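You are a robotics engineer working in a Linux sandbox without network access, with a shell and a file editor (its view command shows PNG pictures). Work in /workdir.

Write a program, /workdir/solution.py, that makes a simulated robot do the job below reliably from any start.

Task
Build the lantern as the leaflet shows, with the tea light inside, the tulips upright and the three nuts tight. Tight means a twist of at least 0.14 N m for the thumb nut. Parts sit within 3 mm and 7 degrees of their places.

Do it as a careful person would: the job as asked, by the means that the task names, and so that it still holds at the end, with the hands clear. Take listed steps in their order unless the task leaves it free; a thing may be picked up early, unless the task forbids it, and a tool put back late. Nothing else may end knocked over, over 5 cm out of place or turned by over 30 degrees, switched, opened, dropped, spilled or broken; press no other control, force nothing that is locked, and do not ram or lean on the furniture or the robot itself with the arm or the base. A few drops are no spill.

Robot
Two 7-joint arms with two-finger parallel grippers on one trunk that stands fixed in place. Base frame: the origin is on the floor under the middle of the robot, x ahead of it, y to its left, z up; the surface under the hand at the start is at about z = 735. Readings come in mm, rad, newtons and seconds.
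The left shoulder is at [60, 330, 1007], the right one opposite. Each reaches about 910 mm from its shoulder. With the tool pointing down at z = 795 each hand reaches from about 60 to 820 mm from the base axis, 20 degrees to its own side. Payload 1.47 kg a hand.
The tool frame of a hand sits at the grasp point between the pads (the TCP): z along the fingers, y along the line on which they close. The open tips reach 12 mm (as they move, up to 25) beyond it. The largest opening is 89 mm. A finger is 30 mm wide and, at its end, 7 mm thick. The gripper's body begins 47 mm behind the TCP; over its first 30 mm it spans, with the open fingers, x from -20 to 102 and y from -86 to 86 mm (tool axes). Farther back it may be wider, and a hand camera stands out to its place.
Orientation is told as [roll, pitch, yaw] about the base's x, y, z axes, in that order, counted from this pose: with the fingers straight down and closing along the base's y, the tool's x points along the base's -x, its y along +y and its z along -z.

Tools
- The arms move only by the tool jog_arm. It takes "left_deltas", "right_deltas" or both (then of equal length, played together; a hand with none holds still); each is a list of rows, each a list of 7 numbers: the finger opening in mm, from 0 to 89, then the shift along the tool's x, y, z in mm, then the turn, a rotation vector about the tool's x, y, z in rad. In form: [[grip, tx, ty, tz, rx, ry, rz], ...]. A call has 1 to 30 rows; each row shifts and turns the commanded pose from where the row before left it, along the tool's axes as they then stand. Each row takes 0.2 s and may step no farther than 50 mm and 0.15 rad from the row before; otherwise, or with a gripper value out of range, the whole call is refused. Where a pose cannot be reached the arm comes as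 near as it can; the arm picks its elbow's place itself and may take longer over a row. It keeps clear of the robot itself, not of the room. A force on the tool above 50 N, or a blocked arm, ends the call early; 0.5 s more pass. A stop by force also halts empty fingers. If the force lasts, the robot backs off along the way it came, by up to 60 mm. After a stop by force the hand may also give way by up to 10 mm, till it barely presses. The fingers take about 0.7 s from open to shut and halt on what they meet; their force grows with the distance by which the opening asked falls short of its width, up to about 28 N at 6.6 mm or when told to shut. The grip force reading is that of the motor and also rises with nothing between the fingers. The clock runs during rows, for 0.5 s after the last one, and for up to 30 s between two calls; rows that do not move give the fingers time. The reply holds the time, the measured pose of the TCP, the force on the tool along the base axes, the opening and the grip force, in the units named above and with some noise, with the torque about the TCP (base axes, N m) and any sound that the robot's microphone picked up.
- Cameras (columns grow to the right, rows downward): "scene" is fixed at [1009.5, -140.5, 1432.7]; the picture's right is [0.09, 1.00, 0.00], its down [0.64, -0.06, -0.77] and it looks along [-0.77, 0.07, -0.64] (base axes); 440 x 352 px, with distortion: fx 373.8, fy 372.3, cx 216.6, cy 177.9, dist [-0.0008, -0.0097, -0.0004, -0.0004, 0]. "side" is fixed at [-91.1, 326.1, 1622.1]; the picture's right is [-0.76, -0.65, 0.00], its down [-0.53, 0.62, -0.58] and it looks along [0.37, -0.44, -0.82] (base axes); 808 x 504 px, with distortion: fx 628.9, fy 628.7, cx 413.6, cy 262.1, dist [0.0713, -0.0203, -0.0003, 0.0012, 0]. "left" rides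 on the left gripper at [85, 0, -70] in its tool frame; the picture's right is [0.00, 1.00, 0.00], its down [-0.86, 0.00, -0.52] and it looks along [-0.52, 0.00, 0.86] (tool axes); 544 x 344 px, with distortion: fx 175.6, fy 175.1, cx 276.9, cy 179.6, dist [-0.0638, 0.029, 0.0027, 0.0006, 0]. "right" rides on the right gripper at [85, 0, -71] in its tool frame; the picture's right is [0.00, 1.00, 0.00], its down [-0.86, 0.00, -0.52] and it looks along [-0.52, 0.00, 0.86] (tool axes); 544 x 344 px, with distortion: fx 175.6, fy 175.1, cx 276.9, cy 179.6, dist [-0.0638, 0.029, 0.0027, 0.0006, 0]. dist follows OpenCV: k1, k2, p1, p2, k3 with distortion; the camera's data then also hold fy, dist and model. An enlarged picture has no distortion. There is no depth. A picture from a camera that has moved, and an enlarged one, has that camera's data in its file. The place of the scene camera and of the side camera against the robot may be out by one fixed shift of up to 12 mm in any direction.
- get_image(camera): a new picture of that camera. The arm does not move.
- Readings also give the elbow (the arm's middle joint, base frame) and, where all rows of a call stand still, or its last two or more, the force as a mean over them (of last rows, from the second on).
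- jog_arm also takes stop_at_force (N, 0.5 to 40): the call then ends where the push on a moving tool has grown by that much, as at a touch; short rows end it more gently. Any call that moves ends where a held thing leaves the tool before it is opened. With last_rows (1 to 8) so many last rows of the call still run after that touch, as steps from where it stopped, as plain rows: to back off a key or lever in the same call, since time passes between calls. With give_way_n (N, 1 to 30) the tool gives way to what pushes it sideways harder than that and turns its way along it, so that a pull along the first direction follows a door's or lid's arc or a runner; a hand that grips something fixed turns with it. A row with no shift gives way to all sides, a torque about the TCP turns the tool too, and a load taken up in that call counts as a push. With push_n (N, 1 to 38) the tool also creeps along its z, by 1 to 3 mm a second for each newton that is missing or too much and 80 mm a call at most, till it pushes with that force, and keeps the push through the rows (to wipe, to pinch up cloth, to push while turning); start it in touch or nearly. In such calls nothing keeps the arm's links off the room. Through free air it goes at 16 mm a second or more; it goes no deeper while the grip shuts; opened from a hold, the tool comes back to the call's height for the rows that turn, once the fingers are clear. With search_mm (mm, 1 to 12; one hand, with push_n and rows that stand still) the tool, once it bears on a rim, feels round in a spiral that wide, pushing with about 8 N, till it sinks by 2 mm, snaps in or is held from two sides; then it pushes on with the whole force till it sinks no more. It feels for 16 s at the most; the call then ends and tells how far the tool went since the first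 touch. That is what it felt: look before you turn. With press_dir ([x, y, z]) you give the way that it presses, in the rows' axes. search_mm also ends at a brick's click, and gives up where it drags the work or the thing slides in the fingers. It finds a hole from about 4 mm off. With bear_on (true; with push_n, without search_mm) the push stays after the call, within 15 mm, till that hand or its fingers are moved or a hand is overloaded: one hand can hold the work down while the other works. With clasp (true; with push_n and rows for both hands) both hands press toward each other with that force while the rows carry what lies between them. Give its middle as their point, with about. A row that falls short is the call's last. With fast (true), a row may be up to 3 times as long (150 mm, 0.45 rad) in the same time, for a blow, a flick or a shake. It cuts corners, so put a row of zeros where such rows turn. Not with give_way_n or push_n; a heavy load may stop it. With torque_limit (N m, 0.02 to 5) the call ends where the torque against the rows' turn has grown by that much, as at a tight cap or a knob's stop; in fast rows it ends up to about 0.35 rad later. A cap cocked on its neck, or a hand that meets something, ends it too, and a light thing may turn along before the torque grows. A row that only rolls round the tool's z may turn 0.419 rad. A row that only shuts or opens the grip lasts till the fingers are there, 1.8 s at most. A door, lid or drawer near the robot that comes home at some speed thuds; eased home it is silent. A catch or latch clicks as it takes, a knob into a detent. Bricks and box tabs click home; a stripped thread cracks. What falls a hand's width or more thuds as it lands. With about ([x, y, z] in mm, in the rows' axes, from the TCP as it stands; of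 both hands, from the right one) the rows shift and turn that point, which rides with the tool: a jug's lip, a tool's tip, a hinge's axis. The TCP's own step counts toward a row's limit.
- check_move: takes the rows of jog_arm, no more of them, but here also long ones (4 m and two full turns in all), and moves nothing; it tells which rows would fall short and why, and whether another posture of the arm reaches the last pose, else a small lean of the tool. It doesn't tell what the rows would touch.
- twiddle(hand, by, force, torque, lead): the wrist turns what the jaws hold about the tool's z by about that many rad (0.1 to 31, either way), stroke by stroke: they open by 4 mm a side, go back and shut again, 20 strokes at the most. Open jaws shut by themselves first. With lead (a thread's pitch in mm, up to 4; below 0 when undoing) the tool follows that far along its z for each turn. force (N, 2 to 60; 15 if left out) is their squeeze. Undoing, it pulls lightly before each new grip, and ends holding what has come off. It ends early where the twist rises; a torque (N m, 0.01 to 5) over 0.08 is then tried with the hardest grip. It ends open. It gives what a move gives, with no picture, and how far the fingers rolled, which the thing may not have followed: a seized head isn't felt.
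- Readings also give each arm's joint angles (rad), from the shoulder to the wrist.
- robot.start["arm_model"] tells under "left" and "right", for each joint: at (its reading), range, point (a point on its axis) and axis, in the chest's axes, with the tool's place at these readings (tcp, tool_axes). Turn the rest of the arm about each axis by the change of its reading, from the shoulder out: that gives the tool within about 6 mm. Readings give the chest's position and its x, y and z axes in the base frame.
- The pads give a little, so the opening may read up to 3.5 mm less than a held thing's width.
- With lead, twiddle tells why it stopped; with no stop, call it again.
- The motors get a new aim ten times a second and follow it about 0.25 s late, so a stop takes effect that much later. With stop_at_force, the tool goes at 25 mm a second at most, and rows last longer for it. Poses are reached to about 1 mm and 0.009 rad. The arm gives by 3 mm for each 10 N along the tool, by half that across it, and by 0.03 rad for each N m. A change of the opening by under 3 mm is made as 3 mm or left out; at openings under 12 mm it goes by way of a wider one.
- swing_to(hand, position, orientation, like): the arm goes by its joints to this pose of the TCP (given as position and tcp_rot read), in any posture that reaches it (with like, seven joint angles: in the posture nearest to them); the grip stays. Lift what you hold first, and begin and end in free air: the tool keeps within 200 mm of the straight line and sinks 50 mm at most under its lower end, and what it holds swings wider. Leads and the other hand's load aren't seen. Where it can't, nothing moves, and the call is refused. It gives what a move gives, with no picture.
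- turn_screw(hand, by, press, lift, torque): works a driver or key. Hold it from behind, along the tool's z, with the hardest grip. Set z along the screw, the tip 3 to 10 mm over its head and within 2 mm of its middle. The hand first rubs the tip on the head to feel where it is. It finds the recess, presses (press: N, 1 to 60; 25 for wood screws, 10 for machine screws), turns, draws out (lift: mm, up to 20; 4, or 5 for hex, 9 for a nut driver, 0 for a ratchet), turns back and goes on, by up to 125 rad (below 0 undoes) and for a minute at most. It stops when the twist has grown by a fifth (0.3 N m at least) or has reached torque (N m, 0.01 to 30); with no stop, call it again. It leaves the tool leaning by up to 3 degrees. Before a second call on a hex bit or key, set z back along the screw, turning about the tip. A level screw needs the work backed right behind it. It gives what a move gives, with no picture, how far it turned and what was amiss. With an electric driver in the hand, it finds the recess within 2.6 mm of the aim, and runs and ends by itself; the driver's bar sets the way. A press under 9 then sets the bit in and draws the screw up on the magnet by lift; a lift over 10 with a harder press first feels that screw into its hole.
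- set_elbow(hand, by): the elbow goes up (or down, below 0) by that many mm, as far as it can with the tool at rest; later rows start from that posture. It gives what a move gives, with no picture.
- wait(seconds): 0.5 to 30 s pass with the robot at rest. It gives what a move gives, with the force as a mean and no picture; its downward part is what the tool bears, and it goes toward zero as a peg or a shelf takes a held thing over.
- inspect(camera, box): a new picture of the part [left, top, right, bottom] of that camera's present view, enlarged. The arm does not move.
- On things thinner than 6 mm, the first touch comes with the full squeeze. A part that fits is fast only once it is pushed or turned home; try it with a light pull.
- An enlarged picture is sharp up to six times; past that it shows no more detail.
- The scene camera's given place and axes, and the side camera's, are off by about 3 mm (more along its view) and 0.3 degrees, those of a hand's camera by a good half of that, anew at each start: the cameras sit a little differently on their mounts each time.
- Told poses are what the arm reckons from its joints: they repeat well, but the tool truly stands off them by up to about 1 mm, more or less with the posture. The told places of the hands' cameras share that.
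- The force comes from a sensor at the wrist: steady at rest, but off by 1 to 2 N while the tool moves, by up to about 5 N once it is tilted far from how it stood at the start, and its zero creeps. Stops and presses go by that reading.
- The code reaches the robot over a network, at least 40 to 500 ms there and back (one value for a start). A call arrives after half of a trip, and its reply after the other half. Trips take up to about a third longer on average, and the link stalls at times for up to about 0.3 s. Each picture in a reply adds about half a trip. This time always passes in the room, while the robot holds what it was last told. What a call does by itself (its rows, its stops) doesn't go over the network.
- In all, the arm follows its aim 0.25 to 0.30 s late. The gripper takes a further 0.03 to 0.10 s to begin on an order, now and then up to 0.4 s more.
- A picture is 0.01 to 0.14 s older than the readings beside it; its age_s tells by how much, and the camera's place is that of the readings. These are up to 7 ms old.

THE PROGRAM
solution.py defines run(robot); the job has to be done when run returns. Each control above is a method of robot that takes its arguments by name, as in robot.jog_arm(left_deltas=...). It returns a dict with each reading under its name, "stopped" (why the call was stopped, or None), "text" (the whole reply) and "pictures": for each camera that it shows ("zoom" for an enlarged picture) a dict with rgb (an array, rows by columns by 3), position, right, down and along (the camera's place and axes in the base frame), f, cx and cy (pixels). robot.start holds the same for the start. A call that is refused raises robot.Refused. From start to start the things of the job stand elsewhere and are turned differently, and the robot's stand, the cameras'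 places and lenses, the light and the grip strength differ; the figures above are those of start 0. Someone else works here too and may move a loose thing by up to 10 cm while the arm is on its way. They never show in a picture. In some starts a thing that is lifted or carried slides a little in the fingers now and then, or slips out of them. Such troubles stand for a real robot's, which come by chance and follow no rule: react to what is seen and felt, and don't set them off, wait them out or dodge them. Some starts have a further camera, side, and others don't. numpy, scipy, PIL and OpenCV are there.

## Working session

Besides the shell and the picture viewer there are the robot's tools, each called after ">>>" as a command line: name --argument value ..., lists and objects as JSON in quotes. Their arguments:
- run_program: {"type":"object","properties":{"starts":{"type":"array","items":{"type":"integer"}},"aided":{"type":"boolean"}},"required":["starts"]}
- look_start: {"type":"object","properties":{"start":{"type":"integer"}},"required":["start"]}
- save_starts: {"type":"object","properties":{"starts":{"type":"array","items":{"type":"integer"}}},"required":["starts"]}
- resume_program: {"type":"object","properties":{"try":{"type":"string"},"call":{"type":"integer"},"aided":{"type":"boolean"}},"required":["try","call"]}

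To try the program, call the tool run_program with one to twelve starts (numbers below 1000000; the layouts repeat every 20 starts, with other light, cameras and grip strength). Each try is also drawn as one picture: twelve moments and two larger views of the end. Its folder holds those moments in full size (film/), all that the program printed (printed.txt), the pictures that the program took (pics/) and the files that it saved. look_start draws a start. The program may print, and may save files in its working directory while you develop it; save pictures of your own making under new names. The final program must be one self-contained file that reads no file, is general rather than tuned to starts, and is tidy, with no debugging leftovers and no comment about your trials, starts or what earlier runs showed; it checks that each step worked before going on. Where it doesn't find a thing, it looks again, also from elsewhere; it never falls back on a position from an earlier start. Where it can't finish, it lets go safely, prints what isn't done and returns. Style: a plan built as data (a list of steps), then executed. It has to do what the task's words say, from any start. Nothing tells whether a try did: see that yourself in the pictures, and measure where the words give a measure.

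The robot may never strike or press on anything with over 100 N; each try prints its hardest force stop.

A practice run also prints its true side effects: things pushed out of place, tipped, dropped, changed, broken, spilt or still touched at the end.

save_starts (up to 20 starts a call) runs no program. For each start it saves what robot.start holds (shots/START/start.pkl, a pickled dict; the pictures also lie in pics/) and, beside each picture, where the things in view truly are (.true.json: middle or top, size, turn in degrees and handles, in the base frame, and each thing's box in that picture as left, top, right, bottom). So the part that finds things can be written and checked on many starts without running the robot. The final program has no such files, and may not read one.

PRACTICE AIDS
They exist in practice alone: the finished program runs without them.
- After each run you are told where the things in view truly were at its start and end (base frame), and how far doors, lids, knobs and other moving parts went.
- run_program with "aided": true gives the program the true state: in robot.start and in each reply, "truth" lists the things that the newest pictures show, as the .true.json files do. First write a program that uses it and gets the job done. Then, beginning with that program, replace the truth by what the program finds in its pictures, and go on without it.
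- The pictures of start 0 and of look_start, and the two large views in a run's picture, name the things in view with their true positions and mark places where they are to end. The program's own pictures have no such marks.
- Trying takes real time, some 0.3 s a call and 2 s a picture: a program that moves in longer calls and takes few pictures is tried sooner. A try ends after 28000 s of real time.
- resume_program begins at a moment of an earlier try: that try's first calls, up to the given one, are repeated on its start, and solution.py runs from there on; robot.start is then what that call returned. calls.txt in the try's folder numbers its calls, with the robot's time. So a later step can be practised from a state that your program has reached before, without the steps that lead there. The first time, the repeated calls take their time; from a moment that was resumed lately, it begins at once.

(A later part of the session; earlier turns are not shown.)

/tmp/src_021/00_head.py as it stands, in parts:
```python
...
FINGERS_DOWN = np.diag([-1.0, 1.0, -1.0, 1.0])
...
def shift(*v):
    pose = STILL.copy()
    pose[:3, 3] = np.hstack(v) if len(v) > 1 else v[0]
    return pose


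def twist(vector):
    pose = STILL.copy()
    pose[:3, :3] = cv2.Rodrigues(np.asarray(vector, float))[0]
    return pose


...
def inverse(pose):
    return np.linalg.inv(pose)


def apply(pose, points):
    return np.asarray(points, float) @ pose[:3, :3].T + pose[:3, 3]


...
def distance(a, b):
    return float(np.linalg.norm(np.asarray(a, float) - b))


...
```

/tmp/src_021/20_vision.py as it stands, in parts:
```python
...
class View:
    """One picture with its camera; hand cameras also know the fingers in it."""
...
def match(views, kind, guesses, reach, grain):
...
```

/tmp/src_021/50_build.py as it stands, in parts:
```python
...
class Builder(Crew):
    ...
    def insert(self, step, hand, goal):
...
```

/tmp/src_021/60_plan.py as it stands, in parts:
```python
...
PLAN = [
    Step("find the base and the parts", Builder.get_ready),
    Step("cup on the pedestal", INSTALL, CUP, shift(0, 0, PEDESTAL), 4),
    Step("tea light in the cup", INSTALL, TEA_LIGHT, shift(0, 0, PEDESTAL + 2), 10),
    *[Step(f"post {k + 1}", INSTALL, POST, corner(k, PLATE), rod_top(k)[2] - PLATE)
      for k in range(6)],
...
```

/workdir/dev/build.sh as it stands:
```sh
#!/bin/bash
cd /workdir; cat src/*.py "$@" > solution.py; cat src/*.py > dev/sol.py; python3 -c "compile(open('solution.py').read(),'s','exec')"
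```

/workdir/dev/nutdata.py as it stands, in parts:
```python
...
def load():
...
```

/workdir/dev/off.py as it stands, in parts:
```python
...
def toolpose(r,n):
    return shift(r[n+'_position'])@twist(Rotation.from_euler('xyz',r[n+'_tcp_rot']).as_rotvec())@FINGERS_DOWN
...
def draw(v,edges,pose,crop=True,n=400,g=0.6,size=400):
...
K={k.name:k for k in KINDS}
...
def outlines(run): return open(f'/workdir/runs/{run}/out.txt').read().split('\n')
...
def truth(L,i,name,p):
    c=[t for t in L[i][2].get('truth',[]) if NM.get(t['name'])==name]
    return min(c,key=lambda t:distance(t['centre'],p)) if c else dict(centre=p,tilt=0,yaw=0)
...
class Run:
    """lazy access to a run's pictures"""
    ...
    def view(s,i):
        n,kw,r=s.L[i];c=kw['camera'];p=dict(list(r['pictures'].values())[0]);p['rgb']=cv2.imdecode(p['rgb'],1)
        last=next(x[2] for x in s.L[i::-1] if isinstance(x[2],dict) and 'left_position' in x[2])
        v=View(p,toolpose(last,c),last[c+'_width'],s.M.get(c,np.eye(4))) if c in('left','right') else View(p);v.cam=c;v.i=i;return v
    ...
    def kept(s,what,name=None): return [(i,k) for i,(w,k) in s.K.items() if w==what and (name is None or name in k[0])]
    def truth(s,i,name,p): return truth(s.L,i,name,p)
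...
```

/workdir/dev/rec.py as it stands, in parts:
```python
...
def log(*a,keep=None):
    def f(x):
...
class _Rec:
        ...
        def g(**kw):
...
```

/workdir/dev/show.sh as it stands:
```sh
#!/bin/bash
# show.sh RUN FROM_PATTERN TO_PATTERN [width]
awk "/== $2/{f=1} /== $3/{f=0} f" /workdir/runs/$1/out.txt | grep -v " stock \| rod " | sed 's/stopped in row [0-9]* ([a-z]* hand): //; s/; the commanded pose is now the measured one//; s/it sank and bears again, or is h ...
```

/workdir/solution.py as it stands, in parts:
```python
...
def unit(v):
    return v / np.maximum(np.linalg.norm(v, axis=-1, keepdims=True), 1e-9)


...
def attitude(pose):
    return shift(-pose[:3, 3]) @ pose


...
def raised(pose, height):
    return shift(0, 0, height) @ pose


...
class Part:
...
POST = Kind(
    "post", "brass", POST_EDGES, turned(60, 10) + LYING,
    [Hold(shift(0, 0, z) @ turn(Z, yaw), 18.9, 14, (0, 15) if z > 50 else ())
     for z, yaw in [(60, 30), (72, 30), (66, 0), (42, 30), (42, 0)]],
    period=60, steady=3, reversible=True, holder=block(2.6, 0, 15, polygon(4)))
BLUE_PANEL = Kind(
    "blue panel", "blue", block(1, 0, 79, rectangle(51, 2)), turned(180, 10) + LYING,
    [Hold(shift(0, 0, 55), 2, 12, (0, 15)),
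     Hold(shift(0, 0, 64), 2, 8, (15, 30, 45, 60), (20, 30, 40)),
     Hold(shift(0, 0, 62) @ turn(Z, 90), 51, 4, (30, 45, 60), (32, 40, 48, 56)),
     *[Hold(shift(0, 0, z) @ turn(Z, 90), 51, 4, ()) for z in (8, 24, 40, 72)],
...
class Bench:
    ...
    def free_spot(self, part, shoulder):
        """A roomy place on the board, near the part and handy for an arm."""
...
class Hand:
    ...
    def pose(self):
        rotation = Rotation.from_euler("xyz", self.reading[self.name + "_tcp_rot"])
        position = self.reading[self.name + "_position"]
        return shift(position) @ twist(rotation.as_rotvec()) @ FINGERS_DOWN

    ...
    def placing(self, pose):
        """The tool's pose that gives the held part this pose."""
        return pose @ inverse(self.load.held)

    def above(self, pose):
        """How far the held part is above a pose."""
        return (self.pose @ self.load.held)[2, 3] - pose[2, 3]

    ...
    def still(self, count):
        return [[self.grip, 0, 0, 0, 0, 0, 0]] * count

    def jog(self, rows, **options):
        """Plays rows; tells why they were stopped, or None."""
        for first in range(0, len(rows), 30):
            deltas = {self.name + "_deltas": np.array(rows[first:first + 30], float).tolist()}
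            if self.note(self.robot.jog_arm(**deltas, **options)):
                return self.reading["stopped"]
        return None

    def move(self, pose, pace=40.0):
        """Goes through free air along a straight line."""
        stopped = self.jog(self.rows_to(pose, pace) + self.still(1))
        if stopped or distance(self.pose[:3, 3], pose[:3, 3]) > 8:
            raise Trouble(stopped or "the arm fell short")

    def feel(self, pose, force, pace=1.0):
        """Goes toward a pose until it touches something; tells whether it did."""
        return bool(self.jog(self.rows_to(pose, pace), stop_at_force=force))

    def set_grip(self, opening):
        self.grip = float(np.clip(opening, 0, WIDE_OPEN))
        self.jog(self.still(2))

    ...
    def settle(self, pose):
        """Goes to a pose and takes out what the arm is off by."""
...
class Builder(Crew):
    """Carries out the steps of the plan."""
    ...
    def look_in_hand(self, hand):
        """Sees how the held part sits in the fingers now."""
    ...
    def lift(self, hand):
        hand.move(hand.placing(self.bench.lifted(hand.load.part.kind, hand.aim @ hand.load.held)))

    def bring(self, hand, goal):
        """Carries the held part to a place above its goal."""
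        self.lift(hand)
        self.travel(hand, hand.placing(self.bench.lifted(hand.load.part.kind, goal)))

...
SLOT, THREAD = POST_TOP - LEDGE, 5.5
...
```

```bash
cd /workdir && dev/show.sh 021_start36 "blue panel 1" "blue panel 3" 200 | grep -v " rod "; echo; dev/show.sh 021_start21 "nut 3 on" "nut 1 tight" 200 | grep -v " rod "; echo; awk '$1>=535 && $1<=572' runs/021_start23/out.txt | grep -v " rod " | cut -c1-260;  echo; awk '$1>=135 && $1<=160' runs/021_start39/out.txt | grep -v " rod " | cut -c1-200
```

```text
502 == blue panel 1 885
508 measure blue panel 0.58 0.75 <[382 248.4 746.1] tilt4.2@1 yaw90.1> moved [-0.1 -0.4 1.1] (true [-0.1 -0.5 0.5] 2)
515 register 3 [-0.1 0 0 -0] 0.03
518 pick left <[386.1 248.5 813.4] yaw90 lean-0/0> hold 0 22.00 cost 1.30 to <[466.8 -1 832] yaw90 lean0/0>
520 grip 2.00 [-2 0.2 0.6] [0 -0.4 -0.3]
525 in hand 0.86 [-0.8 0.5 0.1] [-0 0.3 -0.6] 2.00 (true [-0.6 0.1 0.9] 0)
530 caught [-1.5 0.1 79.1] [0 0.1 0.1]
531 search sank [-0.9 -4.3 69.8] [-0.1 -0.4 0.5]
532 lower True [-0.6 -4.4 69.5] [0.5 0.3 -0.4]
534 in hand 0.60 [0.1 0.7 -3.4] [-0.1 0.1 0.2] 2.00 (true [-0.2 -1 4.6] 10)
535 search sank [-1.3 -4.2 67.1] [0.8 0.4 0.2]
536 lower True [-0.9 -4.2 66.5] [0.5 1.1 -0.6]
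538 in hand 0.57 [-0.3 0.6 0.1] [-0 0.2 0.6] 2.00 (true [-1.1 -0.8 1.5] 8)
539 search sank [-0.7 -3 59.7] [-0.1 1.6 0.3]
540 lower True [-0.6 -3.1 59.7] [0 1.1 0.2]
542 in hand 0.40 [0.5 0.2 9.9] [-0 0.1 -0.5] 2.00 (true [-0.5 -1.1 1.4] 7)
543 search sank [-0.2 -3 47.6] [1.2 -0.2 -0.3]
546 in hand 0.48 [-3.4 1.1 34.4] [0.1 -0.9 0.1] 2.00 (true [-0.8 -0.1 12] 6)
550 lower True [0.8 -0.6 33.4] [0.4 0.5 1.3]
552 in hand 0.45 [-0.8 0.8 21.9] [-0.4 0 -0.2] 2.00 (true [1.4 -1.5 46.6] 8)
553 search None [9.7 -4.1 -60.9] [-0.1 3.5 0.9]
554 lower False [9.7 -2.4 -2.8] [2.3 0.5 -0.9]
563 check blue panel 0.24 0.16 [-0.3 0.4 0.7] [0 -0 0.4] 
569 register 3 [-0.8 0.4 0.5 -0.2] 0.06
575 check blue panel 0.19 0.11 [-0.1 -0.7 0.1] [-0.3 0 -0.2] 
575 TROUBLE it is not in its place None <[469.5 94.3 921.7] yaw120 lean0/0>
579 == blue panel 1 1064
606 measure blue panel 0.75 0.99 <[492.3 39.9 785.2] tilt105.5@92 yaw-164> moved [0.6 0.4 0.1] (true [-0 -0.9 0.3] 106)
610 pick left <[501.4 84.6 797.2] yaw182 lean12/16> hold 10 89.00 cost 4.13 to <[355.1 -111.5 769.9] yaw0 lean-15/0>
612 last look 0.70 0.89 [0 0.3 -0.2]
613 TROUBLE the fingers met something on their way down the force on the tool changed by as much as was asked; the commanded pose now lies on the row's line, as far along as the tool got <[500.2 85.7 
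618 == blue panel 1 1156
645 measure blue panel 0.76 0.98 <[492.2 40 785.6] tilt105.6@92 yaw-164> moved [0.2 0.2 0.3] (true [0.1 -1 -0] 106)
649 pick left <[501.3 84.7 797.6] yaw2 lean-12/-16> hold 9 89.00 cost 4.50 to <[375.4 -91.1 769.9] yaw90 lean15/0>
651 last look 0.73 1.00 [0.5 0.7 -0.9]
653 grip 78.80 [-0.1 0.4 0.4] [-0.1 0.3 0.7]
658 rest <[414.9 -111.5 754.2] tilt90@180 yaw90> tool <[375.8 -91.8 770.7] yaw90 lean15/0> 0.06
668 measure blue panel 0.57 0.77 <[555 249.5 746.2] tilt2.6@-3 yaw90.1> moved [-0.6 0.3 0.5] (true [-0.6 -1.4 0.3] 3)
675 register 3 [0.1 -0.4 -0 -0.1] 0.02
678 pick left <[557.6 249.4 813.7] yaw90 lean-0/-0> hold 0 22.00 cost 2.73 to <[466.2 -0.8 832.4] yaw90 lean0/0>
680 grip 2.40 [-3.4 0.4 2.2] [0.1 -1.3 0]
685 in hand 0.85 [-0.2 0.3 0.4] [0.1 0.4 -0.4] 2.00 (true [-0.5 -1.1 1.2] 0)
690 lower True [0.4 -0.5 1] [-0.2 0.3 0.8]
700 check blue panel 0.80 0.72 [0.1 -0.6 1.1] [0.1 0 0] (true [-0.2 -1.2 1.6] 0)
700 == blue panel 2 1326
706 measure blue panel 0.57 0.78 <[487.8 329.8 746.1] tilt4.4@-7 yaw90.2> moved [-0.3 0.4 0.2] (true [0.1 -1.3 0.5] 3)
713 register 3 [-0 0 -0.4 0] 0.10
716 pick left <[491.9 329.3 813.4] yaw90 lean-0/-0> hold 0 22.00 cost 2.13 to <[546.6 -47.6 832] yaw30 lean0/0>
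718 grip 2.00 [-3.3 0.7 1.9] [-0.6 -0.9 0]
723 in hand 0.92 [0.4 0.7 0] [0.1 -0.3 -0.4] 2.00 (true [-1 -0.2 0.9] 0)
728 lower True [0.6 -0.7 0.9] [0.2 0.2 1]
738 check blue panel 0.73 0.65 [0.3 0.3 1.1] [0.1 -0.1 -0.3] (true [-0.6 -1.4 2] 0)

784 measure nut 0.61 0.93 <[437.6 -334.1 734.9] tilt1.6@66 yaw-0> moved [-0 -0.3 -0.1] 
791 register 3 [0 0.2 0.3 0.1] 0.04
794 pick right <[437.6 -333.9 762.8] yaw240 lean-0/-0> hold 0 40.00 cost 0.90 to <[474.2 67.3 887.3] yaw255 lean0/-0>
796 last look 0.02 0.34 [-0.1 -0 0]
796 TROUBLE it has been moved None <[437.5 -333.8 790.2] yaw240 lean0/-0>
829 measure nut 0.63 0.97 <[376.3 -356.2 734.5] tilt2.1@150 yaw0> moved [0.4 0.4 0.8] 
836 register 3 [0 -0.1 0.2 -0] 0.06
839 pick right <[376.1 -356.1 762.5] yaw210 lean0/-0> hold 0 40.00 cost 1.21 to <[474.3 67.2 887.5] yaw300 lean0/0>
841 last look 0.70 1.00 [0 0.4 0.2]
842 TROUBLE the fingers met something on their way down the force on the tool changed by as much as was asked; the commanded pose now lies on the row's line, as far along as the tool got <[376.1 -356.
875 measure nut 0.51 0.95 <[376.1 -356.4 734.4] tilt1.7@114 yaw0> moved [0.1 -0.4 -0.1] 
882 register 3 [-0.1 0.1 -0.3 0] 0.05
885 pick right <[376.1 -356.3 762.4] yaw255 lean0/0> hold 0 40.00 cost 1.37 to <[474.2 67.4 887.1] yaw210 lean0/-0>
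887 last look 0.60 1.00 [-0.2 0.7 0.6]
889 grip 20.30 [0.4 0.2 -0.4] [-0.2 -0.2 0.2]
894 in hand 0.74 [1.5 0.5 -0.9] [-0.1 -0 0] 20.30 
897 lower True [0.1 0.1 0.7] [0.4 0.4 -0.2]
906 check nut 0.68 0.60 [-0.2 -0.3 0.6] [-0.1 0.5 -0] 

536 register 3 [-0.1 0.1 0.5 0.0] 0.07
539 pick left <[391.1 278.1 813.3] yaw90 lean-0/-0> hold 0 22.00 cost 1.38 to <[446.5 -5.7 832.0] yaw149 lean0/0>
541 grip 2.00 [-1.3 0.1 -0.5] [0.2 -0.3 -0.2]
546 in hand 0.84 [-0.5 0.7 -0.2] [-0.1 0.3 -0.4] 2.00 (true [-0.2 0.2 1.5] 0)
549 caught [2.7 -2.0 86.5] [2.4 -1.4 -1.0]
550 search stopped in row 8 (left hand): it sank and bears again, or is held from two sides; the commanded pose is now the measured one [5.1 -1.3 70.2] [0.7 -0.6 -1.2]
551 lower True [4.8 -1.5 62.3] [0.2 -0.6 -0.3]
553 in hand 0.36 [-0.0 -0.1 0.7] [-0.0 0.0 0.1] 2.00 (true [-0.9 1.0 5.7] 9)
554 search stopped in row 8 (left hand): the force on the tool passed its limit at 50 N (the readings are from after the stop); the commanded pose is now the measured one [1.1 0.2 53.6] [0.3 1.2 -1.1]
555 lower True [0.6 0.4 50.1] [-0.1 0.7 -0.5]
557 in hand 0.37 [-0.8 -0.0 -2.0] [-0.0 -0.1 1.5] 2.00 (true [2.0 -1.6 32.9] 7)
558 search stopped in row 8 (left hand): it sank and bears again, or is held from two sides; the commanded pose is now the measured one [-1.1 2.6 31.7] [1.0 0.2 0.3]
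559 lower True [-1.1 2.6 31.2] [1.2 -0.4 -0.6]
561 in hand 0.29 [1.7 2.5 35.3] [-0.2 0.0 0.1] 2.00 (true [1.8 -2.3 30.8] 7)
562 search stopped in row 8 (left hand): it sank and bears again, or is held from two sides; the commanded pose is now the measured one [-1.6 3.0 25.6] [1.2 0.0 -0.1]
565 in hand 0.36 [0.2 0.6 29.5] [-0.3 -0.0 0.8] 2.00 (true [3.1 -2.7 30.8] 5)
569 lower True [-0.0 -0.1 17.5] [0.0 0.5 -1.2]
571 in hand 0.35 [0.7 0.0 24.1] [0.1 0.0 2.3] 2.00 

136 pick right <[363.6 -203.1 772.9] yaw240 lean0/-0> hold 0 65.80 cost 2.19 to <[520.8 -50.9 824.3] yaw270 lean-0/-0>
138 last look 0.72 1.00 [-0.2 -0.3 0.3]
140 grip 45.50 [-0.3 0.0 0.1] [-0.3 0.3 -0.2]
145 in hand 0.62 [0.5 0.3 -0.8] [0.1 -0.1 -0.1] 45.50 (true [0.1 -0.9 1.2] 0)
148 lower True [0.2 0.3 1.2] [-0.4 -0.8 0.9]
158 check cup 0.72 0.64 [0.6 0.0 0.3] [0.1 0.0 -0.0] (true [0.2 -1.1 1.8] 0)
158 == tea light in the cup 259
```

```bash
cd /workdir && awk '$1>=572 && $1<=590' runs/021_start23/out.txt | grep -v " rod " | cut -c1-160; dev/show.sh 021_start23 "blue panel 1" "blue panel 2" 200 | grep -v " rod "; for s in 27 36; do grep -B6 -A7 -E "lower True \[[-0-9.]+ [-0-9.]+ (5[67]|3[89])\." runs/021_start$s/out.txt | grep -v " rod " | sed 's/stopped in row.*measured one/sank/' | cut -c1-170; echo; done; cat > /tmp/c.py <<'E'
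from off import *
import sys
R=Run(sys.argv[1])
for i in range(int(sys.argv[2]),int(sys.argv[3])+1):
    n,kw,r=R.L[i]
    if not isinstance(r,dict) or 'left_position' not in r: print(i,n);continue
    h='left' if 'left_deltas' in kw or kw.get('hand')=='left' else 'right' if 'right_deltas' in kw or kw.get('hand')=='right' else sys.argv[4]
    rows=np.array(kw.get(h+'_deltas',[[0]*7]))
    print(i,n,len(rows),rows[:,1:4].sum(0),{k:v for k,v in kw.items() if 'deltas' not in k and k not in('like','orientation','hand')},'->',r[h+'_position'],r[h+'_tcp_rot'],'F',r[h+'_force'],'elb',r[h+'_elbow'],'J',np.array(r[h+'_joint angles']),(r['stopped'] or '')[:60])
E
dev/py /tmp/c.py 021_start23 542 551 left
```

```text
580 check blue panel 0.93 0.85 [0.2 0.1 1.4] [-0.0 0.2 -1.0] (true [4.5 -1.3 2.0] 0)
580 == yellow panel 1 965
586 measure yellow panel 0.56 0.93 <[368.5 196.1 746.3] tilt5.9@10 yaw89.6> moved [1.4 -1.3 0.9] (true [0.9 1.0 0.5] 4)
440 == blue panel 1 704
447 measure blue panel 0.56 0.77 <[453.7 197.9 746.1] tilt2.1@-1 yaw89.8> moved [-1.1 0.1 0.4] (true [0.3 0.1 0.5] 2)
454 register 3 [0.2 -0.2 0.1 -0.1] 0.04
457 pick left <[455.7 197.9 813.5] yaw90 lean-0/-0> hold 0 22.00 cost 0.95 to <[365.5 -52 831.7] yaw90 lean0/-0>
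459 grip 2.00 [-1.1 -0.2 -0.3] [-0.4 -0.4 0.2]
464 in hand 0.86 [-0.2 0.9 0.1] [0 -0.1 -0.3] 2.00 (true [0.6 -0 1.1] 0)
467 caught [0.1 0.1 85.7] [0.4 0.1 -0.2]
468 search sank [2.8 2.9 80.3] [-0.1 -0.1 0.5]
469 lower True [3 2.6 80.4] [0.2 0.2 -0.1]
471 in hand 0.57 [0.4 -1.1 -3] [0.2 -0 -0.2] 2.00 (true [0.2 -0.5 0.9] 5)
472 search None [1.2 3.1 12.4] [0 -1.2 0.1]
473 lower True [1.7 2.8 5.5] [0.3 -1.3 0.3]
475 in hand 0.38 [-0.7 1 9.6] [-0.3 0 -0] 2.00 (true [0 -0.9 -2.2] 1)
485 check blue panel 0.85 0.69 [0.6 -0 1.8] [-0 0.1 -0.2] (true [1.5 0 2.3] 0)
502 register 3 [-0.1 -0.2 -0.1 0.0] 0.03
505 pick left <[436.9 248.3 813.5] yaw90 lean-0/-0> hold 0 22.00 cost 2.55 to <[596.3 -48.5 832.0] yaw30 lean-0/0>
507 grip 2.10 [-2.8 0.3 0.8] [0.1 -1.0 -0.1]
512 in hand 0.79 [0.6 0.2 0.2] [-0.1 -0.0 0.2] 2.10 (true [-0.6 0.9 0.3] 0)
515 caught [-0.0 0.4 82.1] [-0.3 0.5 0.0]
516 search sank [2.2 -1.1 57.5] [0.6 -0.4 -1.8]
517 lower True [2.2 -1.1 57.2] [-0.3 -0.1 -0.8]
519 in hand 0.39 [-0.8 -0.4 0.7] [-0.2 0.0 -0.7] 2.10 (true [2.7 3.1 2.8] 6)
520 search sank [1.7 -1.3 50.6] [-0.4 0.0 -0.6]
521 lower True [1.8 -1.5 50.1] [-0.2 -0.5 -1.2]
523 in hand 0.24 [-1.1 -0.8 5.2] [0.3 -0.0 -0.6] 2.10 (true [2.4 3.2 3.9] 5)
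524 search sank [1.6 -1.7 44.7] [-0.6 0.2 -0.8]
525 lower True [1.7 -1.9 44.3] [-0.7 0.0 -1.4]
527 in hand 0.34 [0.7 -0.2 19.0] [0.1 0.0 -0.2] 2.10 (true [2.6 2.9 3.7] 4)

794 register 3 [0.1 -0.3 0.4 -0.0] 0.05
797 pick left <[472.1 248.7 813.9] yaw90 lean-0/0> hold 0 22.00 cost 1.44 to <[493.2 45.8 832.6] yaw30 lean0/0>
799 grip 2.40 [-2.9 0.3 2.6] [-0.6 -1.1 -0.0]
804 in hand 0.84 [-0.1 0.8 0.2] [0.1 0.3 -0.4] 2.00 (true [-0.2 -0.0 1.2] 0)
808 lower True [0.4 -0.5 39.2] [0.0 0.6 0.0]
810 in hand 0.36 [-1.3 0.8 5.9] [0.2 -0.1 -0.1] 2.00 (true [-1.6 -1.4 -3.9] 2)
811 search None [0.9 1.7 -0.9] [2.6 -1.2 3.9]
812 lower True [0.8 1.5 -0.9] [2.5 -1.3 0.6]
822 check yellow panel 0.59 0.51 [1.1 0.1 0.4] [0.1 -0.1 0.2] (true [-1.2 0.2 1.4] 0)
822 == yellow panel 2 1568
828 measure yellow panel 0.53 0.96 <[574.0 329.6 746.3] tilt0.3@-119 yaw90.1> moved [-3.3 1.1 2.7] (true [0.2 -1.4 0.2] 0)

542 jog_arm 4 [ -0.  -0. -25.] {} -> [391.6, 277.6, 838.6] [0.003, 0.002, 1.571] F [0.2, 0.2, -1.2] elb [42.2, 311.0, 1304.1] J [-0.15 -0.24  0.32  2.69  0.12  0.68 -1.5 ] 
543 jog_arm 5 [  -0.     -0.   -131.25] {} -> [390.8, 277.9, 969.7] [0.003, 0.002, 1.571] F [0.6, -0.2, -1.1] elb [-26.9, 302.8, 1290.1] J [-0.15 -0.48  0.27  2.47  0.14  1.14 -1.54] 
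544 swing_to 1 [0 0 0] {'position': [446.2922871588554, -5.550715441980696, 969.5054621586498]} -> [446.0, -6.1, 969.3] [0.0, 0.003, 2.608] F [0.2, 0.1, -1.1] elb [129.9, 270.9, 1290.1] J [ 0.69  0.14  0.03  1.87 -0.01  1.13  0.19] 
545 wait 1 [0 0 0] {'seconds': 0.6} -> [445.9, -5.6, 969.3] [0.0, 0.003, 2.606] F [0.3, 0.2, -1.2] elb [129.9, 270.9, 1290.1] J [ 0.69  0.13  0.03  1.87 -0.01  1.13  0.18] 
546 inspect
547 jog_arm 3 [-0.45 -0.38 52.37] {} -> [445.7, -4.8, 916.9] [0.0, 0.003, 2.608] F [0.5, -0.1, -1.0] elb [139.8, 263.1, 1285.9] J [ 0.68  0.18  0.04  1.97 -0.01  0.99  0.19] 
548 jog_arm 1 [0. 0. 0.] {} -> [445.7, -5.0, 917.0] [0.0, 0.003, 2.606] F [0.5, -0.1, -1.0] elb [139.8, 263.1, 1285.9] J [ 0.68  0.18  0.04  1.97 -0.01  0.99  0.19] 
549 jog_arm 19 [-0.02 -0.    9.  ] {'stop_at_force': 3} -> [448.3, -6.5, 918.1] [0.003, 0.014, 2.608] F [2.4, -1.4, -1.0] elb [140.9, 261.9, 1285.1] J [ 0.68  0.18  0.04  1.96 -0.01  0.98  0.18] stopped in row 13 (left hand): the force on the tool changed
550 jog_arm 8 [0. 0. 0.] {'push_n': 6, 'search_mm': 4, 'press_dir': [-0.013999542671148512, -0.0029997015052449865, 0.9998975020450236]} -> [452.4, -7.8, 901.8] [-0.01, -0.023, 2.593] F [0.7, -0.6, -1.2] elb [153.0, 253.0, 1279.0] J [ 0.67  0.24  0.04  1.93 -0.02  1.    0.18] stopped in row 8 (left hand): it sank and bears again, or is
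551 jog_arm 30 [-0.15 -0.   74.17] {'stop_at_force': 5} -> [452.1, -8.0, 893.9] [-0.01, -0.023, 2.595] F [0.2, -0.6, -0.3] elb [154.9, 251.1, 1278.1] J [ 0.67  0.25  0.04  1.94 -0.02  0.98  0.18] stopped in row 6 (left hand): the force on the tool changed 
```

```bash
cd /workdir
cat > /tmp/c2.py <<'E'
from off import *
import sys
for run,lo,hi in [('021_start23',466,473),('021_start23',548,555),('021_start27',514,521),('021_start36',529,536),('021_start36',806,812)]:
    R=Run(run)
    for i in range(lo,hi+1):
        n,kw,r=R.L[i]
        if 'left_position' not in r: continue
        p=np.array(r['left_position']);t=min([t for t in r['truth'] if 'panel' in t['name']],key=lambda t:distance(t['centre'],p-28*Z))
        print(run[4:],i,n,{k:v for k,v in kw.items() if k in('stop_at_force','push_n')},p,'F',r['left_force'],'T',r['left_ft_torque'],'true',np.array(t['centre']),t['tilt'],t['yaw'],(r['stopped'] or '')[8:18], [k for k in r if not k.startswith(('left_','right_','chest','truth','text','pict','clock','stopped'))])
    print()
R=Run('021_start23');print(R.L[549][2]['stopped']);print(R.L[467][2]['stopped'])
E
dev/py /tmp/c2.py | cut -c1-230
```

```text
start23 466 jog_arm {} [365.2 -52.1 917.5] F [0.3, 0.0, -0.7] T [0.0, 0.05, 0.0] true [365. -52. 890.] 0 -90.0  ["left joints allow a turn about the tool's z of"]
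start23 467 jog_arm {'stop_at_force': 3} [365.4 -52.3 917.5] F [0.4, 0.1, -0.2] T [0.03, 0.06, 0.01] true [366. -52. 890.] 0 -90.0 in row 5 ( ["left joints allow a turn about the tool's z of"]
start23 468 jog_arm {'push_n': 6} [369.  -49.5 912.1] F [-0.1, -0.1, 0.5] T [-0.02, 0.05, 0.01] true [369. -50. 885.] 5 -89.0 in row 8 ( ["left joints allow a turn about the tool's z of", 'the left tool went since the first touch'
start23 469 jog_arm {'stop_at_force': 5} [369.1 -49.8 912.2] F [0.2, 0.2, -0.1] T [0.02, 0.05, 0.01] true [369. -50. 885.] 5 -89.0 in row 3 ( ["left joints allow a turn about the tool's z of"]
start23 470 wait {} [369.1 -49.9 912.2] F [-0.1, 0.2, 0.0] T [0.04, 0.09, 0.02] true [369. -50. 885.] 5 -89.0  []
start23 472 jog_arm {'push_n': 6} [366.4 -52.6 841.1] F [0.0, -1.2, 0.1] T [0.09, 0.04, 0.01] true [367. -51. 814.] 2 -90.0  ["left joints allow a turn about the tool's z of", 'the left tool went since the first touch']
start23 473 jog_arm {'stop_at_force': 5} [366.9 -52.7 834.3] F [0.3, -1.3, 0.3] T [0.06, 0.07, -0.01] true [367. -52. 807.] 1 -90.0 in row 6 ( ["left joints allow a turn about the tool's z of"]

start23 548 jog_arm {} [445.7  -5.  917. ] F [0.5, -0.1, -1.0] T [0.0, 0.08, 0.0] true [446.  -5. 890.] 0 -31.0  ["left joints allow a turn about the tool's z of"]
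start23 549 jog_arm {'stop_at_force': 3} [448.3  -6.5 918.1] F [2.4, -1.4, -1.0] T [-0.13, -0.08, 0.0] true [448.  -6. 896.] 7 -31.0 in row 13  ["left joints allow a turn about the tool's z of"]
start23 550 jog_arm {'push_n': 6} [452.4  -7.8 901.8] F [0.7, -0.6, -1.2] T [-0.09, 0.0, 0.0] true [451.  -7. 880.] 9 -31.0 in row 8 ( ["left joints allow a turn about the tool's z of", 'the left tool went since the first touch']
start23 551 jog_arm {'stop_at_force': 5} [452.1  -8.  893.9] F [0.2, -0.6, -0.3] T [-0.08, 0.04, 0.05] true [451.  -7. 872.] 9 -31.0 in row 6 ( ["left joints allow a turn about the tool's z of"]
start23 552 wait {} [452.1  -8.1 893.9] F [-0.2, -0.1, -0.5] T [-0.09, 0.04, 0.04] true [451.  -7. 872.] 9 -31.0  []
start23 554 jog_arm {'push_n': 6} [447.3  -7.  885.9] F [0.3, 1.2, -1.1] T [-0.16, 0.02, 0.0] true [450.  -8. 890.] 7 -31.0 in row 8 ( ["left joints allow a turn about the tool's z of", 'the left tool went since the first touch', 
start23 555 jog_arm {'stop_at_force': 5} [446.6  -6.7 882.4] F [-0.1, 0.7, -0.5] T [-0.02, 0.07, 0.01] true [449.  -8. 886.] 7 -31.0 in row 4 ( ["left joints allow a turn about the tool's z of", 'stops so far']

start27 514 jog_arm {} [595.5 -47.3 916.4] F [0.0, 0.3, -1.2] T [-0.02, -0.02, 0.01] true [595. -47. 890.] 0 -150.0  ["left joints allow a turn about the tool's z of"]
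start27 515 jog_arm {'stop_at_force': 3} [595.9 -47.4 913.3] F [-0.3, 0.5, 0.0] T [-0.07, -0.04, 0.01] true [596. -47. 886.] 0 -150.0 in row 12  ["left joints allow a turn about the tool's z of"]
start27 516 jog_arm {'push_n': 6} [596.  -49.6 888.6] F [0.6, -0.4, -1.8] T [0.07, -0.14, -0.02] true [600. -47. 864.] 6 -150.0 in row 8 ( ["left joints allow a turn about the tool's z of", 'the left tool went since the first touc
start27 517 jog_arm {'stop_at_force': 5} [596.  -49.6 888.3] F [-0.3, -0.1, -0.8] T [0.09, -0.1, -0.01] true [600. -47. 864.] 6 -150.0 in row 4 ( ["left joints allow a turn about the tool's z of"]
start27 518 wait {} [596.  -49.5 888.4] F [-0.5, 0.4, -0.5] T [0.13, -0.15, 0.01] true [600. -47. 864.] 6 -150.0  []
start27 520 jog_arm {'push_n': 6} [595.  -49.1 882.5] F [-0.4, 0.0, -0.6] T [0.13, -0.24, -0.01] true [599. -47. 858.] 5 -150.0 in row 8 ( ["left joints allow a turn about the tool's z of", 'the left tool went since the first touc
start27 521 jog_arm {'stop_at_force': 5} [595.1 -49.3 882. ] F [-0.2, -0.5, -1.2] T [0.1, -0.26, -0.01] true [599. -47. 858.] 5 -150.0 in row 3 ( ["left joints allow a turn about the tool's z of"]

start36 529 jog_arm {} [466.4  -0.7 918.2] F [-0.2, 0.2, -0.7] T [-0.04, -0.02, -0.01] true [466.  -1. 891.] 0 -90.0  ["left joints allow a turn about the tool's z of"]
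start36 530 jog_arm {'stop_at_force': 3} [465.5  -1.1 910.9] F [0.0, 0.1, 0.1] T [-0.14, 0.02, 0.0] true [465.  -2. 886.] 8 -90.0 in row 15  ["left joints allow a turn about the tool's z of"]
start36 531 jog_arm {'push_n': 6} [466.1  -4.7 901.5] F [-0.1, -0.4, 0.5] T [-0.23, -0.02, -0.01] true [466.  -6. 878.] 10 -90.0 in row 8 ( ["left joints allow a turn about the tool's z of", 'the left tool went since the first tou
start36 532 jog_arm {'stop_at_force': 5} [466.2  -4.7 901.2] F [0.5, 0.3, -0.4] T [-0.22, -0.01, 0.0] true [466.  -6. 878.] 10 -90.0 in row 3 ( ["left joints allow a turn about the tool's z of"]
start36 533 wait {} [466.2  -4.7 901.2] F [0.0, 0.4, -0.6] T [-0.17, -0.03, 0.0] true [466.  -6. 878.] 10 -90.0  []
start36 535 jog_arm {'push_n': 6} [464.2  -3.7 895.4] F [0.8, 0.4, 0.2] T [-0.13, -0.05, -0.03] true [464.  -5. 872.] 8 -90.0 in row 8 ( ["left joints allow a turn about the tool's z of", 'the left tool went since the first touch'
start36 536 jog_arm {'stop_at_force': 5} [464.6  -3.5 894.8] F [0.5, 1.1, -0.6] T [-0.23, -0.05, -0.02] true [464.  -5. 871.] 8 -90.0 in row 3 ( ["left joints allow a turn about the tool's z of"]

start36 806 jog_arm {} [493.1  45.5 918.3] F [0.3, 0.3, 0.2] T [-0.06, 0.06, 0.0] true [493.  45. 886.] 0 -150.0  ["left joints allow a turn about the tool's z of"]
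start36 807 jog_arm {'stop_at_force': 3} [492.8  45.7 910. ] F [-0.3, 0.4, 0.1] T [-0.06, -0.02, 0.0] true [493.  45. 878.] 0 -150.0  ["left joints allow a turn about the tool's z of"]
start36 808 jog_arm {'stop_at_force': 5} [492.9  45.3 872.2] F [0.0, 0.6, 0.0] T [-0.09, 0.0, 0.01] true [492.  44. 840.] 2 -150.0 in row 17  ["left joints allow a turn about the tool's z of"]
start36 809 wait {} [492.9  45.2 872.4] F [-0.1, 0.5, 0.1] T [-0.1, 0.02, 0.0] true [492.  44. 840.] 2 -150.0  []
start36 811 jog_arm {'push_n': 6} [493.5  47.6 838.2] F [2.6, -1.2, 3.9] T [-0.18, 0.01, -0.08] true [493.  47. 807.] 0 -149.0  ["left joints allow a turn about the tool's z of", 'the left tool went since the first touch']
start36 812 jog_arm {'stop_at_force': 5} [493.3  47.7 838.2] F [2.5, -1.3, 0.6] T [-0.22, 0.0, -0.06] true [492.  47. 807.] 0 -150.0 in row 2 ( ["left joints allow a turn about the tool's z of"]

stopped in row 13 (left hand): the force on the tool changed by as much as was asked; the commanded pose now lies on the row's line, as far along as the tool got
stopped in row 5 (left hand): the force on the tool changed by as much as was asked; the commanded pose now lies on the row's line, as far along as the tool got
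```

```bash
cd /workdir
cat > /tmp/h1.py <<'E'
from off import *
import os
D=[]
for run in sorted(os.listdir('/workdir/runs')):
    if run[:3] not in('016','020','021'): continue
    try: R=Run(run)
    except Exception: continue
    for i,(name,held,h) in R.kept('in hand','panel'):
        if h>1: continue
        v=R.view(i);th=v.tool@held;m=apply(th,K[name].middle);t=R.truth(i,name,m)
        D.append((run,i,name,h,held,v.tool,t,dict(rgb=cv2.imencode('.png',np.uint8(v.rgb))[1],focal=v.focal,middle=v.middle,lens=v.lens,told=v.told,pose=v.pose,tool=v.tool,opening=v.opening)))
pickle.dump(D,open('/tmp/held.pkl','wb'));print(len(D))
ims=[]
def mk(d):
    v=View.__new__(View);vars(v).update(d);v.rgb=np.float32(cv2.imdecode(d['rgb'],1));return v
for run,i,name,h,held,tool,t,d in D:
    if (run,i) in [('021_start23',464),('021_start23',565),('021_start36',546),('021_start30',501),('021_start30',516),('021_start36',804)]:
        v=mk(d);ims.append(draw(v,K[name].marks,tool@held,crop=False,size=640))
cv2.imwrite('/tmp/a.png',np.vstack([np.hstack(ims[k:k+2]) for k in(0,2,4)])[...,::-1])
E
timeout 500 dev/py /tmp/h1.py
```

```text
198
```

View /tmp/a.png

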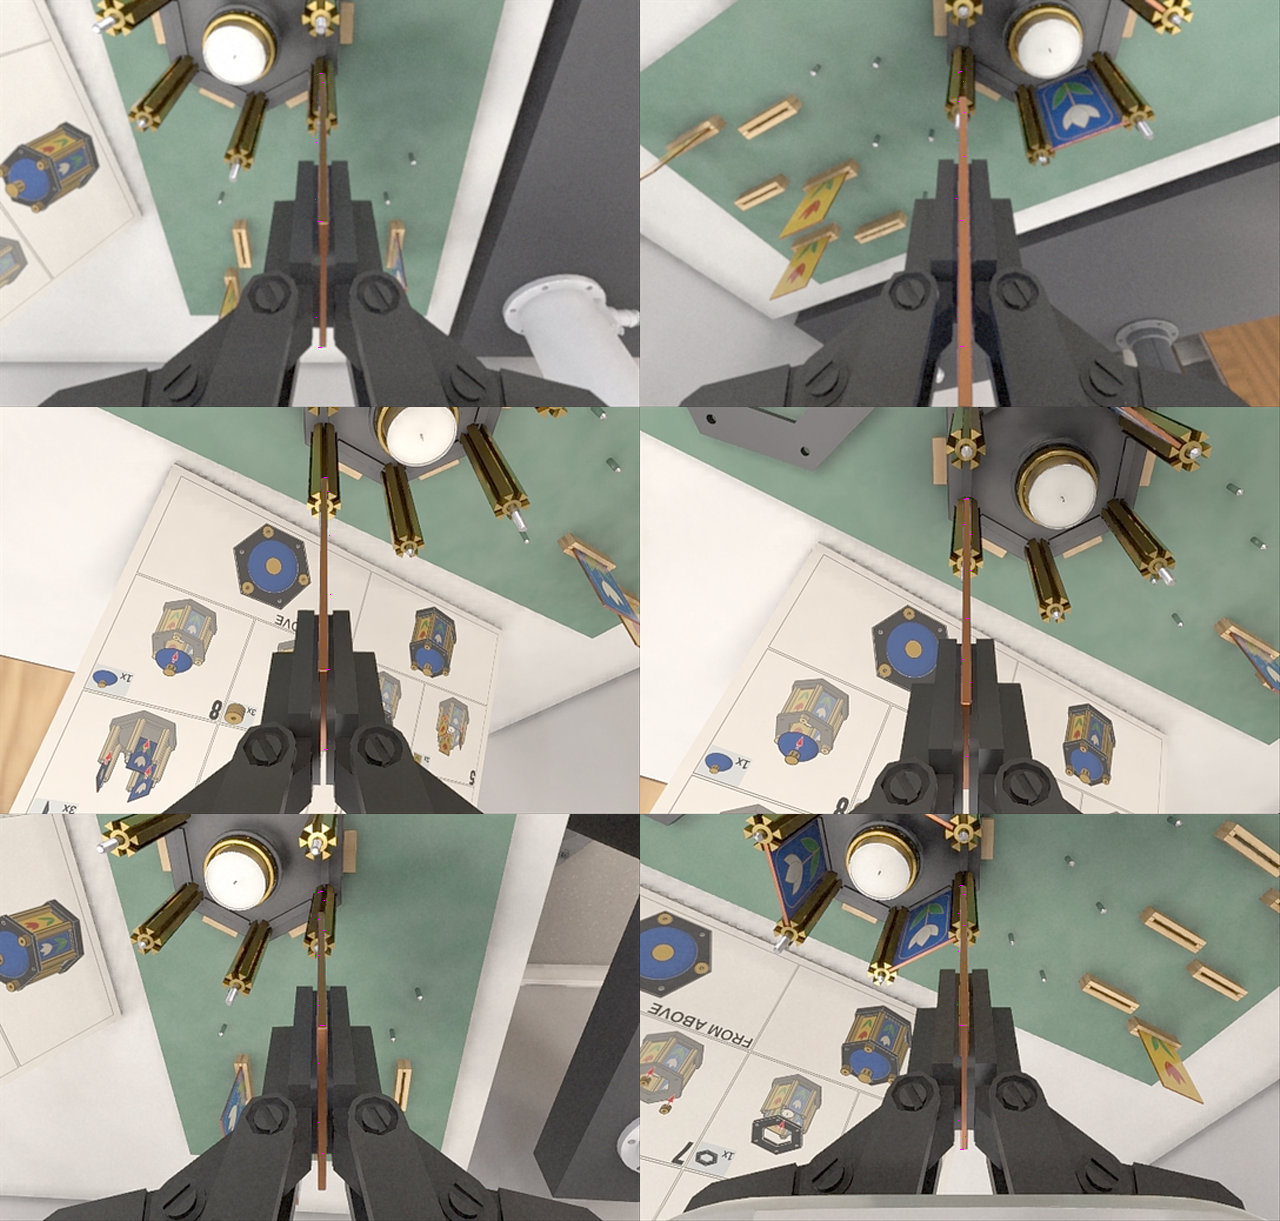

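```bash
cd /workdir && cat > /tmp/h2.py <<'E'
from off import *
import os,re
rows=[]
for run in sorted(os.listdir('/workdir/runs')):
    if run[:3] not in('020','021'): continue
    R=Run(run);lines=outlines(run)
    for k,l in enumerate(lines):
        m=re.match(r'(\d+) pick (\w+) .* hold 0 .* to <\[(.*?)\] yaw(\d+)',l)
        if not m: continue
        nxt=[x for x in lines[k+1:k+6] if ' in hand ' in x]
        if not nxt: continue
        i=int(nxt[0].split()[0]);name,held,h=R.K[i][1];hd=m[2]
        if not('panel' in name or name=='post'): continue
        j=next(j for j in range(i,i+12) if 'stop_at_force' in R.L[j][1])
        sw=R.L[i-2][1]
        if 'position' not in sw: continue
        aim=shift(sw['position'])@twist(Rotation.from_euler('xyz',sw['orientation']).as_rotvec())@FINGERS_DOWN
        for r in R.L[i+1][1][hd+'_deltas']: aim=aim@shift(r[1:4])@twist(r[4:7])
        P=toolpose(R.L[j-1][2],hd);Q=toolpose(R.L[j][2],hd)
        e=inverse(aim)@P;f=apply(e,held[:3,3])-held[:3,3];g=apply(inverse(aim)@Q,held[:3,3])-held[:3,3]
        caught=bool(R.L[j][2]['stopped']) and g[2]<9
        rows.append((name=='post',caught,*e[:2,3],*f[:2],*g[:3],j-i))
        if caught: print(run,i,name,'tcp',e[:2,3],'foot',f[:2],'after',g)
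A=np.array(rows)
for p in(0,1):
    a=A[(A[:,0]==p)&(A[:,1]==0)];print('post' if p else 'panel',len(a),'rms',np.sqrt((a[:,2:8]**2).mean(0)),'max',abs(a[:,2:8]).max(0),a[:,-1].mean())
E
timeout 500 dev/py /tmp/h2.py
```

```text
021_start23 464 blue panel tcp [-0.23  0.26] foot [-0.16  0.12] after [-0.1  -0.08 -0.19]
021_start23 546 blue panel tcp [-0.45  0.21] foot [-0.38  0.21] after [ 3.36  0.37 -0.97]
021_start24 615 yellow panel tcp [-0.42  0.32] foot [-0.62  0.39] after [-0.51  0.56  3.93]
021_start27 512 blue panel tcp [0.18 0.54] foot [0.04 0.67] after [-0.18  0.38  3.35]
021_start30 1364 yellow panel tcp [ 0.3  -0.08] foot [ 0.17 -0.21] after [-0.3  -0.32  5.95]
021_start36 525 blue panel tcp [-0.41  0.42] foot [-0.47  0.56] after [-0.06  1.46  6.35]
panel 63 rms [0.3  0.27 0.33 0.3  0.33 0.3 ] max [1.01 0.63 1.01 0.78 0.87 0.95] 3.507936507936508
post 61 rms [0.23 0.29 0.26 0.35 0.32 0.4 ] max [0.55 1.05 0.62 1.34 0.71 1.21] 3.4754098360655736
```

```bash
cd /workdir && cat > dev/x1.py <<'E'


# ---- dev experiment: entry window of a panel
PLAN[:] = [s for s in PLAN if s.kind in (None, POST) or s.kind.sheet]
_ins = Builder.insert
_n = [0]
def _true(hand):
    p = apply(hand.pose @ hand.load.held, BLUE_PANEL.middle)
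    t = min([t for t in hand.reading['truth'] if 'panel' in t['name']], key=lambda t: distance(t['centre'], p))
    return (np.array(t['centre']) - p) @ hand.pose[:3, :3], t['tilt'], t['foot_top_z']
def _insert(self, step, hand, goal):
    if not step.kind.sheet or hand.load.hold is not step.kind.holds[0]: return _ins(self, step, hand, goal)
    _n[0] += 1; n = _n[0]; sign = 1 if n % 2 else -1
    force, pace = [(3, 0.5), (3, 0.2), (6, 0.5)][(n - 1) // 2 % 3]
    self.bring(hand, goal); self.look_in_hand(hand)
    for dx, dy in [(0, 0), (.7, 0), (-.7, 0), (0, 1.2), (0, -1.2), (1.2, 0), (-1.2, 0), (0, 2), (0, -2), (1.7, 0), (-1.7, 0), (2.3, 0), (-2.3, 0), (3, 0)]:
        g = goal @ shift(sign * dx, dy, 0)
        hand.settle(hand.placing(raised(g, SLOT + 5)))
        before = (inverse(goal) @ hand.pose @ hand.load.held)[:3, 3]; f0 = hand.force
        c = hand.feel(raised(hand.aim, -10), force, pace)
        log('TRY', force, pace, (sign * dx, dy), before, c, (inverse(goal) @ hand.pose @ hand.load.held)[:3, 3], hand.force - f0, _true(hand))
        hand.move(hand.placing(raised(g, SLOT + 12)), 10)
        if _true(hand)[1] >= 2:
            self.lift(hand)
            self.look_in_hand(hand)
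            hand.move(shift(unit((goal - hand.lantern)[:3, 3] * [1, 1, 0]) * 45) @ hand.aim)
            self.look_in_hand(hand)
            log('OVERBOARD', _true(hand))
            spot = self.bench.free_spot(Part(step.kind, shift(self.bench.lantern[:3, 3] + [-100, 150, 0])), hand.shoulder)
            rest = shift(spot) @ attitude(goal)
            self.bring(hand, rest)
            hand.move(hand.placing(raised(rest, 15)))
            hand.feel(hand.placing(raised(rest, -15)), 4, 1)
            log('TOUCH', _true(hand), hand.above(rest))
            load, hand.load = hand.load, None
            hand.set_grip(9); hand.jog(hand.still(3)); hand.set_grip(0); hand.load = load
            log('REGRIP', _true(hand), hand.above(rest), hand.opening)
            self.look_in_hand(hand)
            off = _true(hand)[0]; hand.load.held = shift(off * [1, 0, 1]) @ hand.load.held
            self.bring(hand, goal); self.look_in_hand(hand)
    return _ins(self, step, hand, goal)
Builder.insert = _insert
ATTEMPTS = 2
E
dev/build.sh dev/rec.py dev/x1.py
```

```text
(no output)
```

>>> run_program --starts '[33,25]' --aided true

```text
start 33: the simulator could not run this start; take another

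start 25: the simulator could not run this start; take another
```

```bash
cd /workdir; ls runs | tail -4; for r in runs/022*; do ls $r | head; tail -n 5 $r/out.txt $r/printed.txt 2>/dev/null | cut -c1-200; done; df -h /workdir /tmp | cat; free -m; du -sh runs
```

```text
021_start33
021_start36
021_start37
021_start39
Filesystem      Size  Used Avail Use% Mounted on
/dev/vda        252G  6.7G   75G   9% /
/dev/vda        252G  6.7G   75G   9% /
               total        used        free      shared  buff/cache   available
Mem:            3984         314        3732          13         123        3670
Swap:              0           0           0
4.9G	runsls: cannot access 'runs/022*': No such file or directory
```

```bash
cd /tmp && timeout 100 python3 -c "
import sys;sys.path.insert(0,'/workdir');import solution;print([s.title for s in solution.PLAN])"; ps aux --sort=-rss | head -5 | cut -c1-150
```

```text
['find the base and the parts', 'post 1', 'post 2', 'post 3', 'post 4', 'post 5', 'post 6', 'blue panel 1', 'blue panel 2', 'blue panel 3', 'yellow panel 1', 'yellow panel 2', 'yellow panel 3']
USER       PID %CPU %MEM    VSZ   RSS TTY      STAT START   TIME COMMAND
root         1  0.4  0.3  66052 13920 ?        S<Ll 05:19   4:17 /process_api --firecracker-init --addr 0.0.0.0:2024 --max-ws-buffer-size 32768 --bloc
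agent      451  0.0  0.1   6232  5196 ?        Ss   05:19   0:00 bash /dev/fd/3
agent     8705  0.0  0.1   7112  4196 ?        R    22:55   0:00 ps aux --sort=-rss
```

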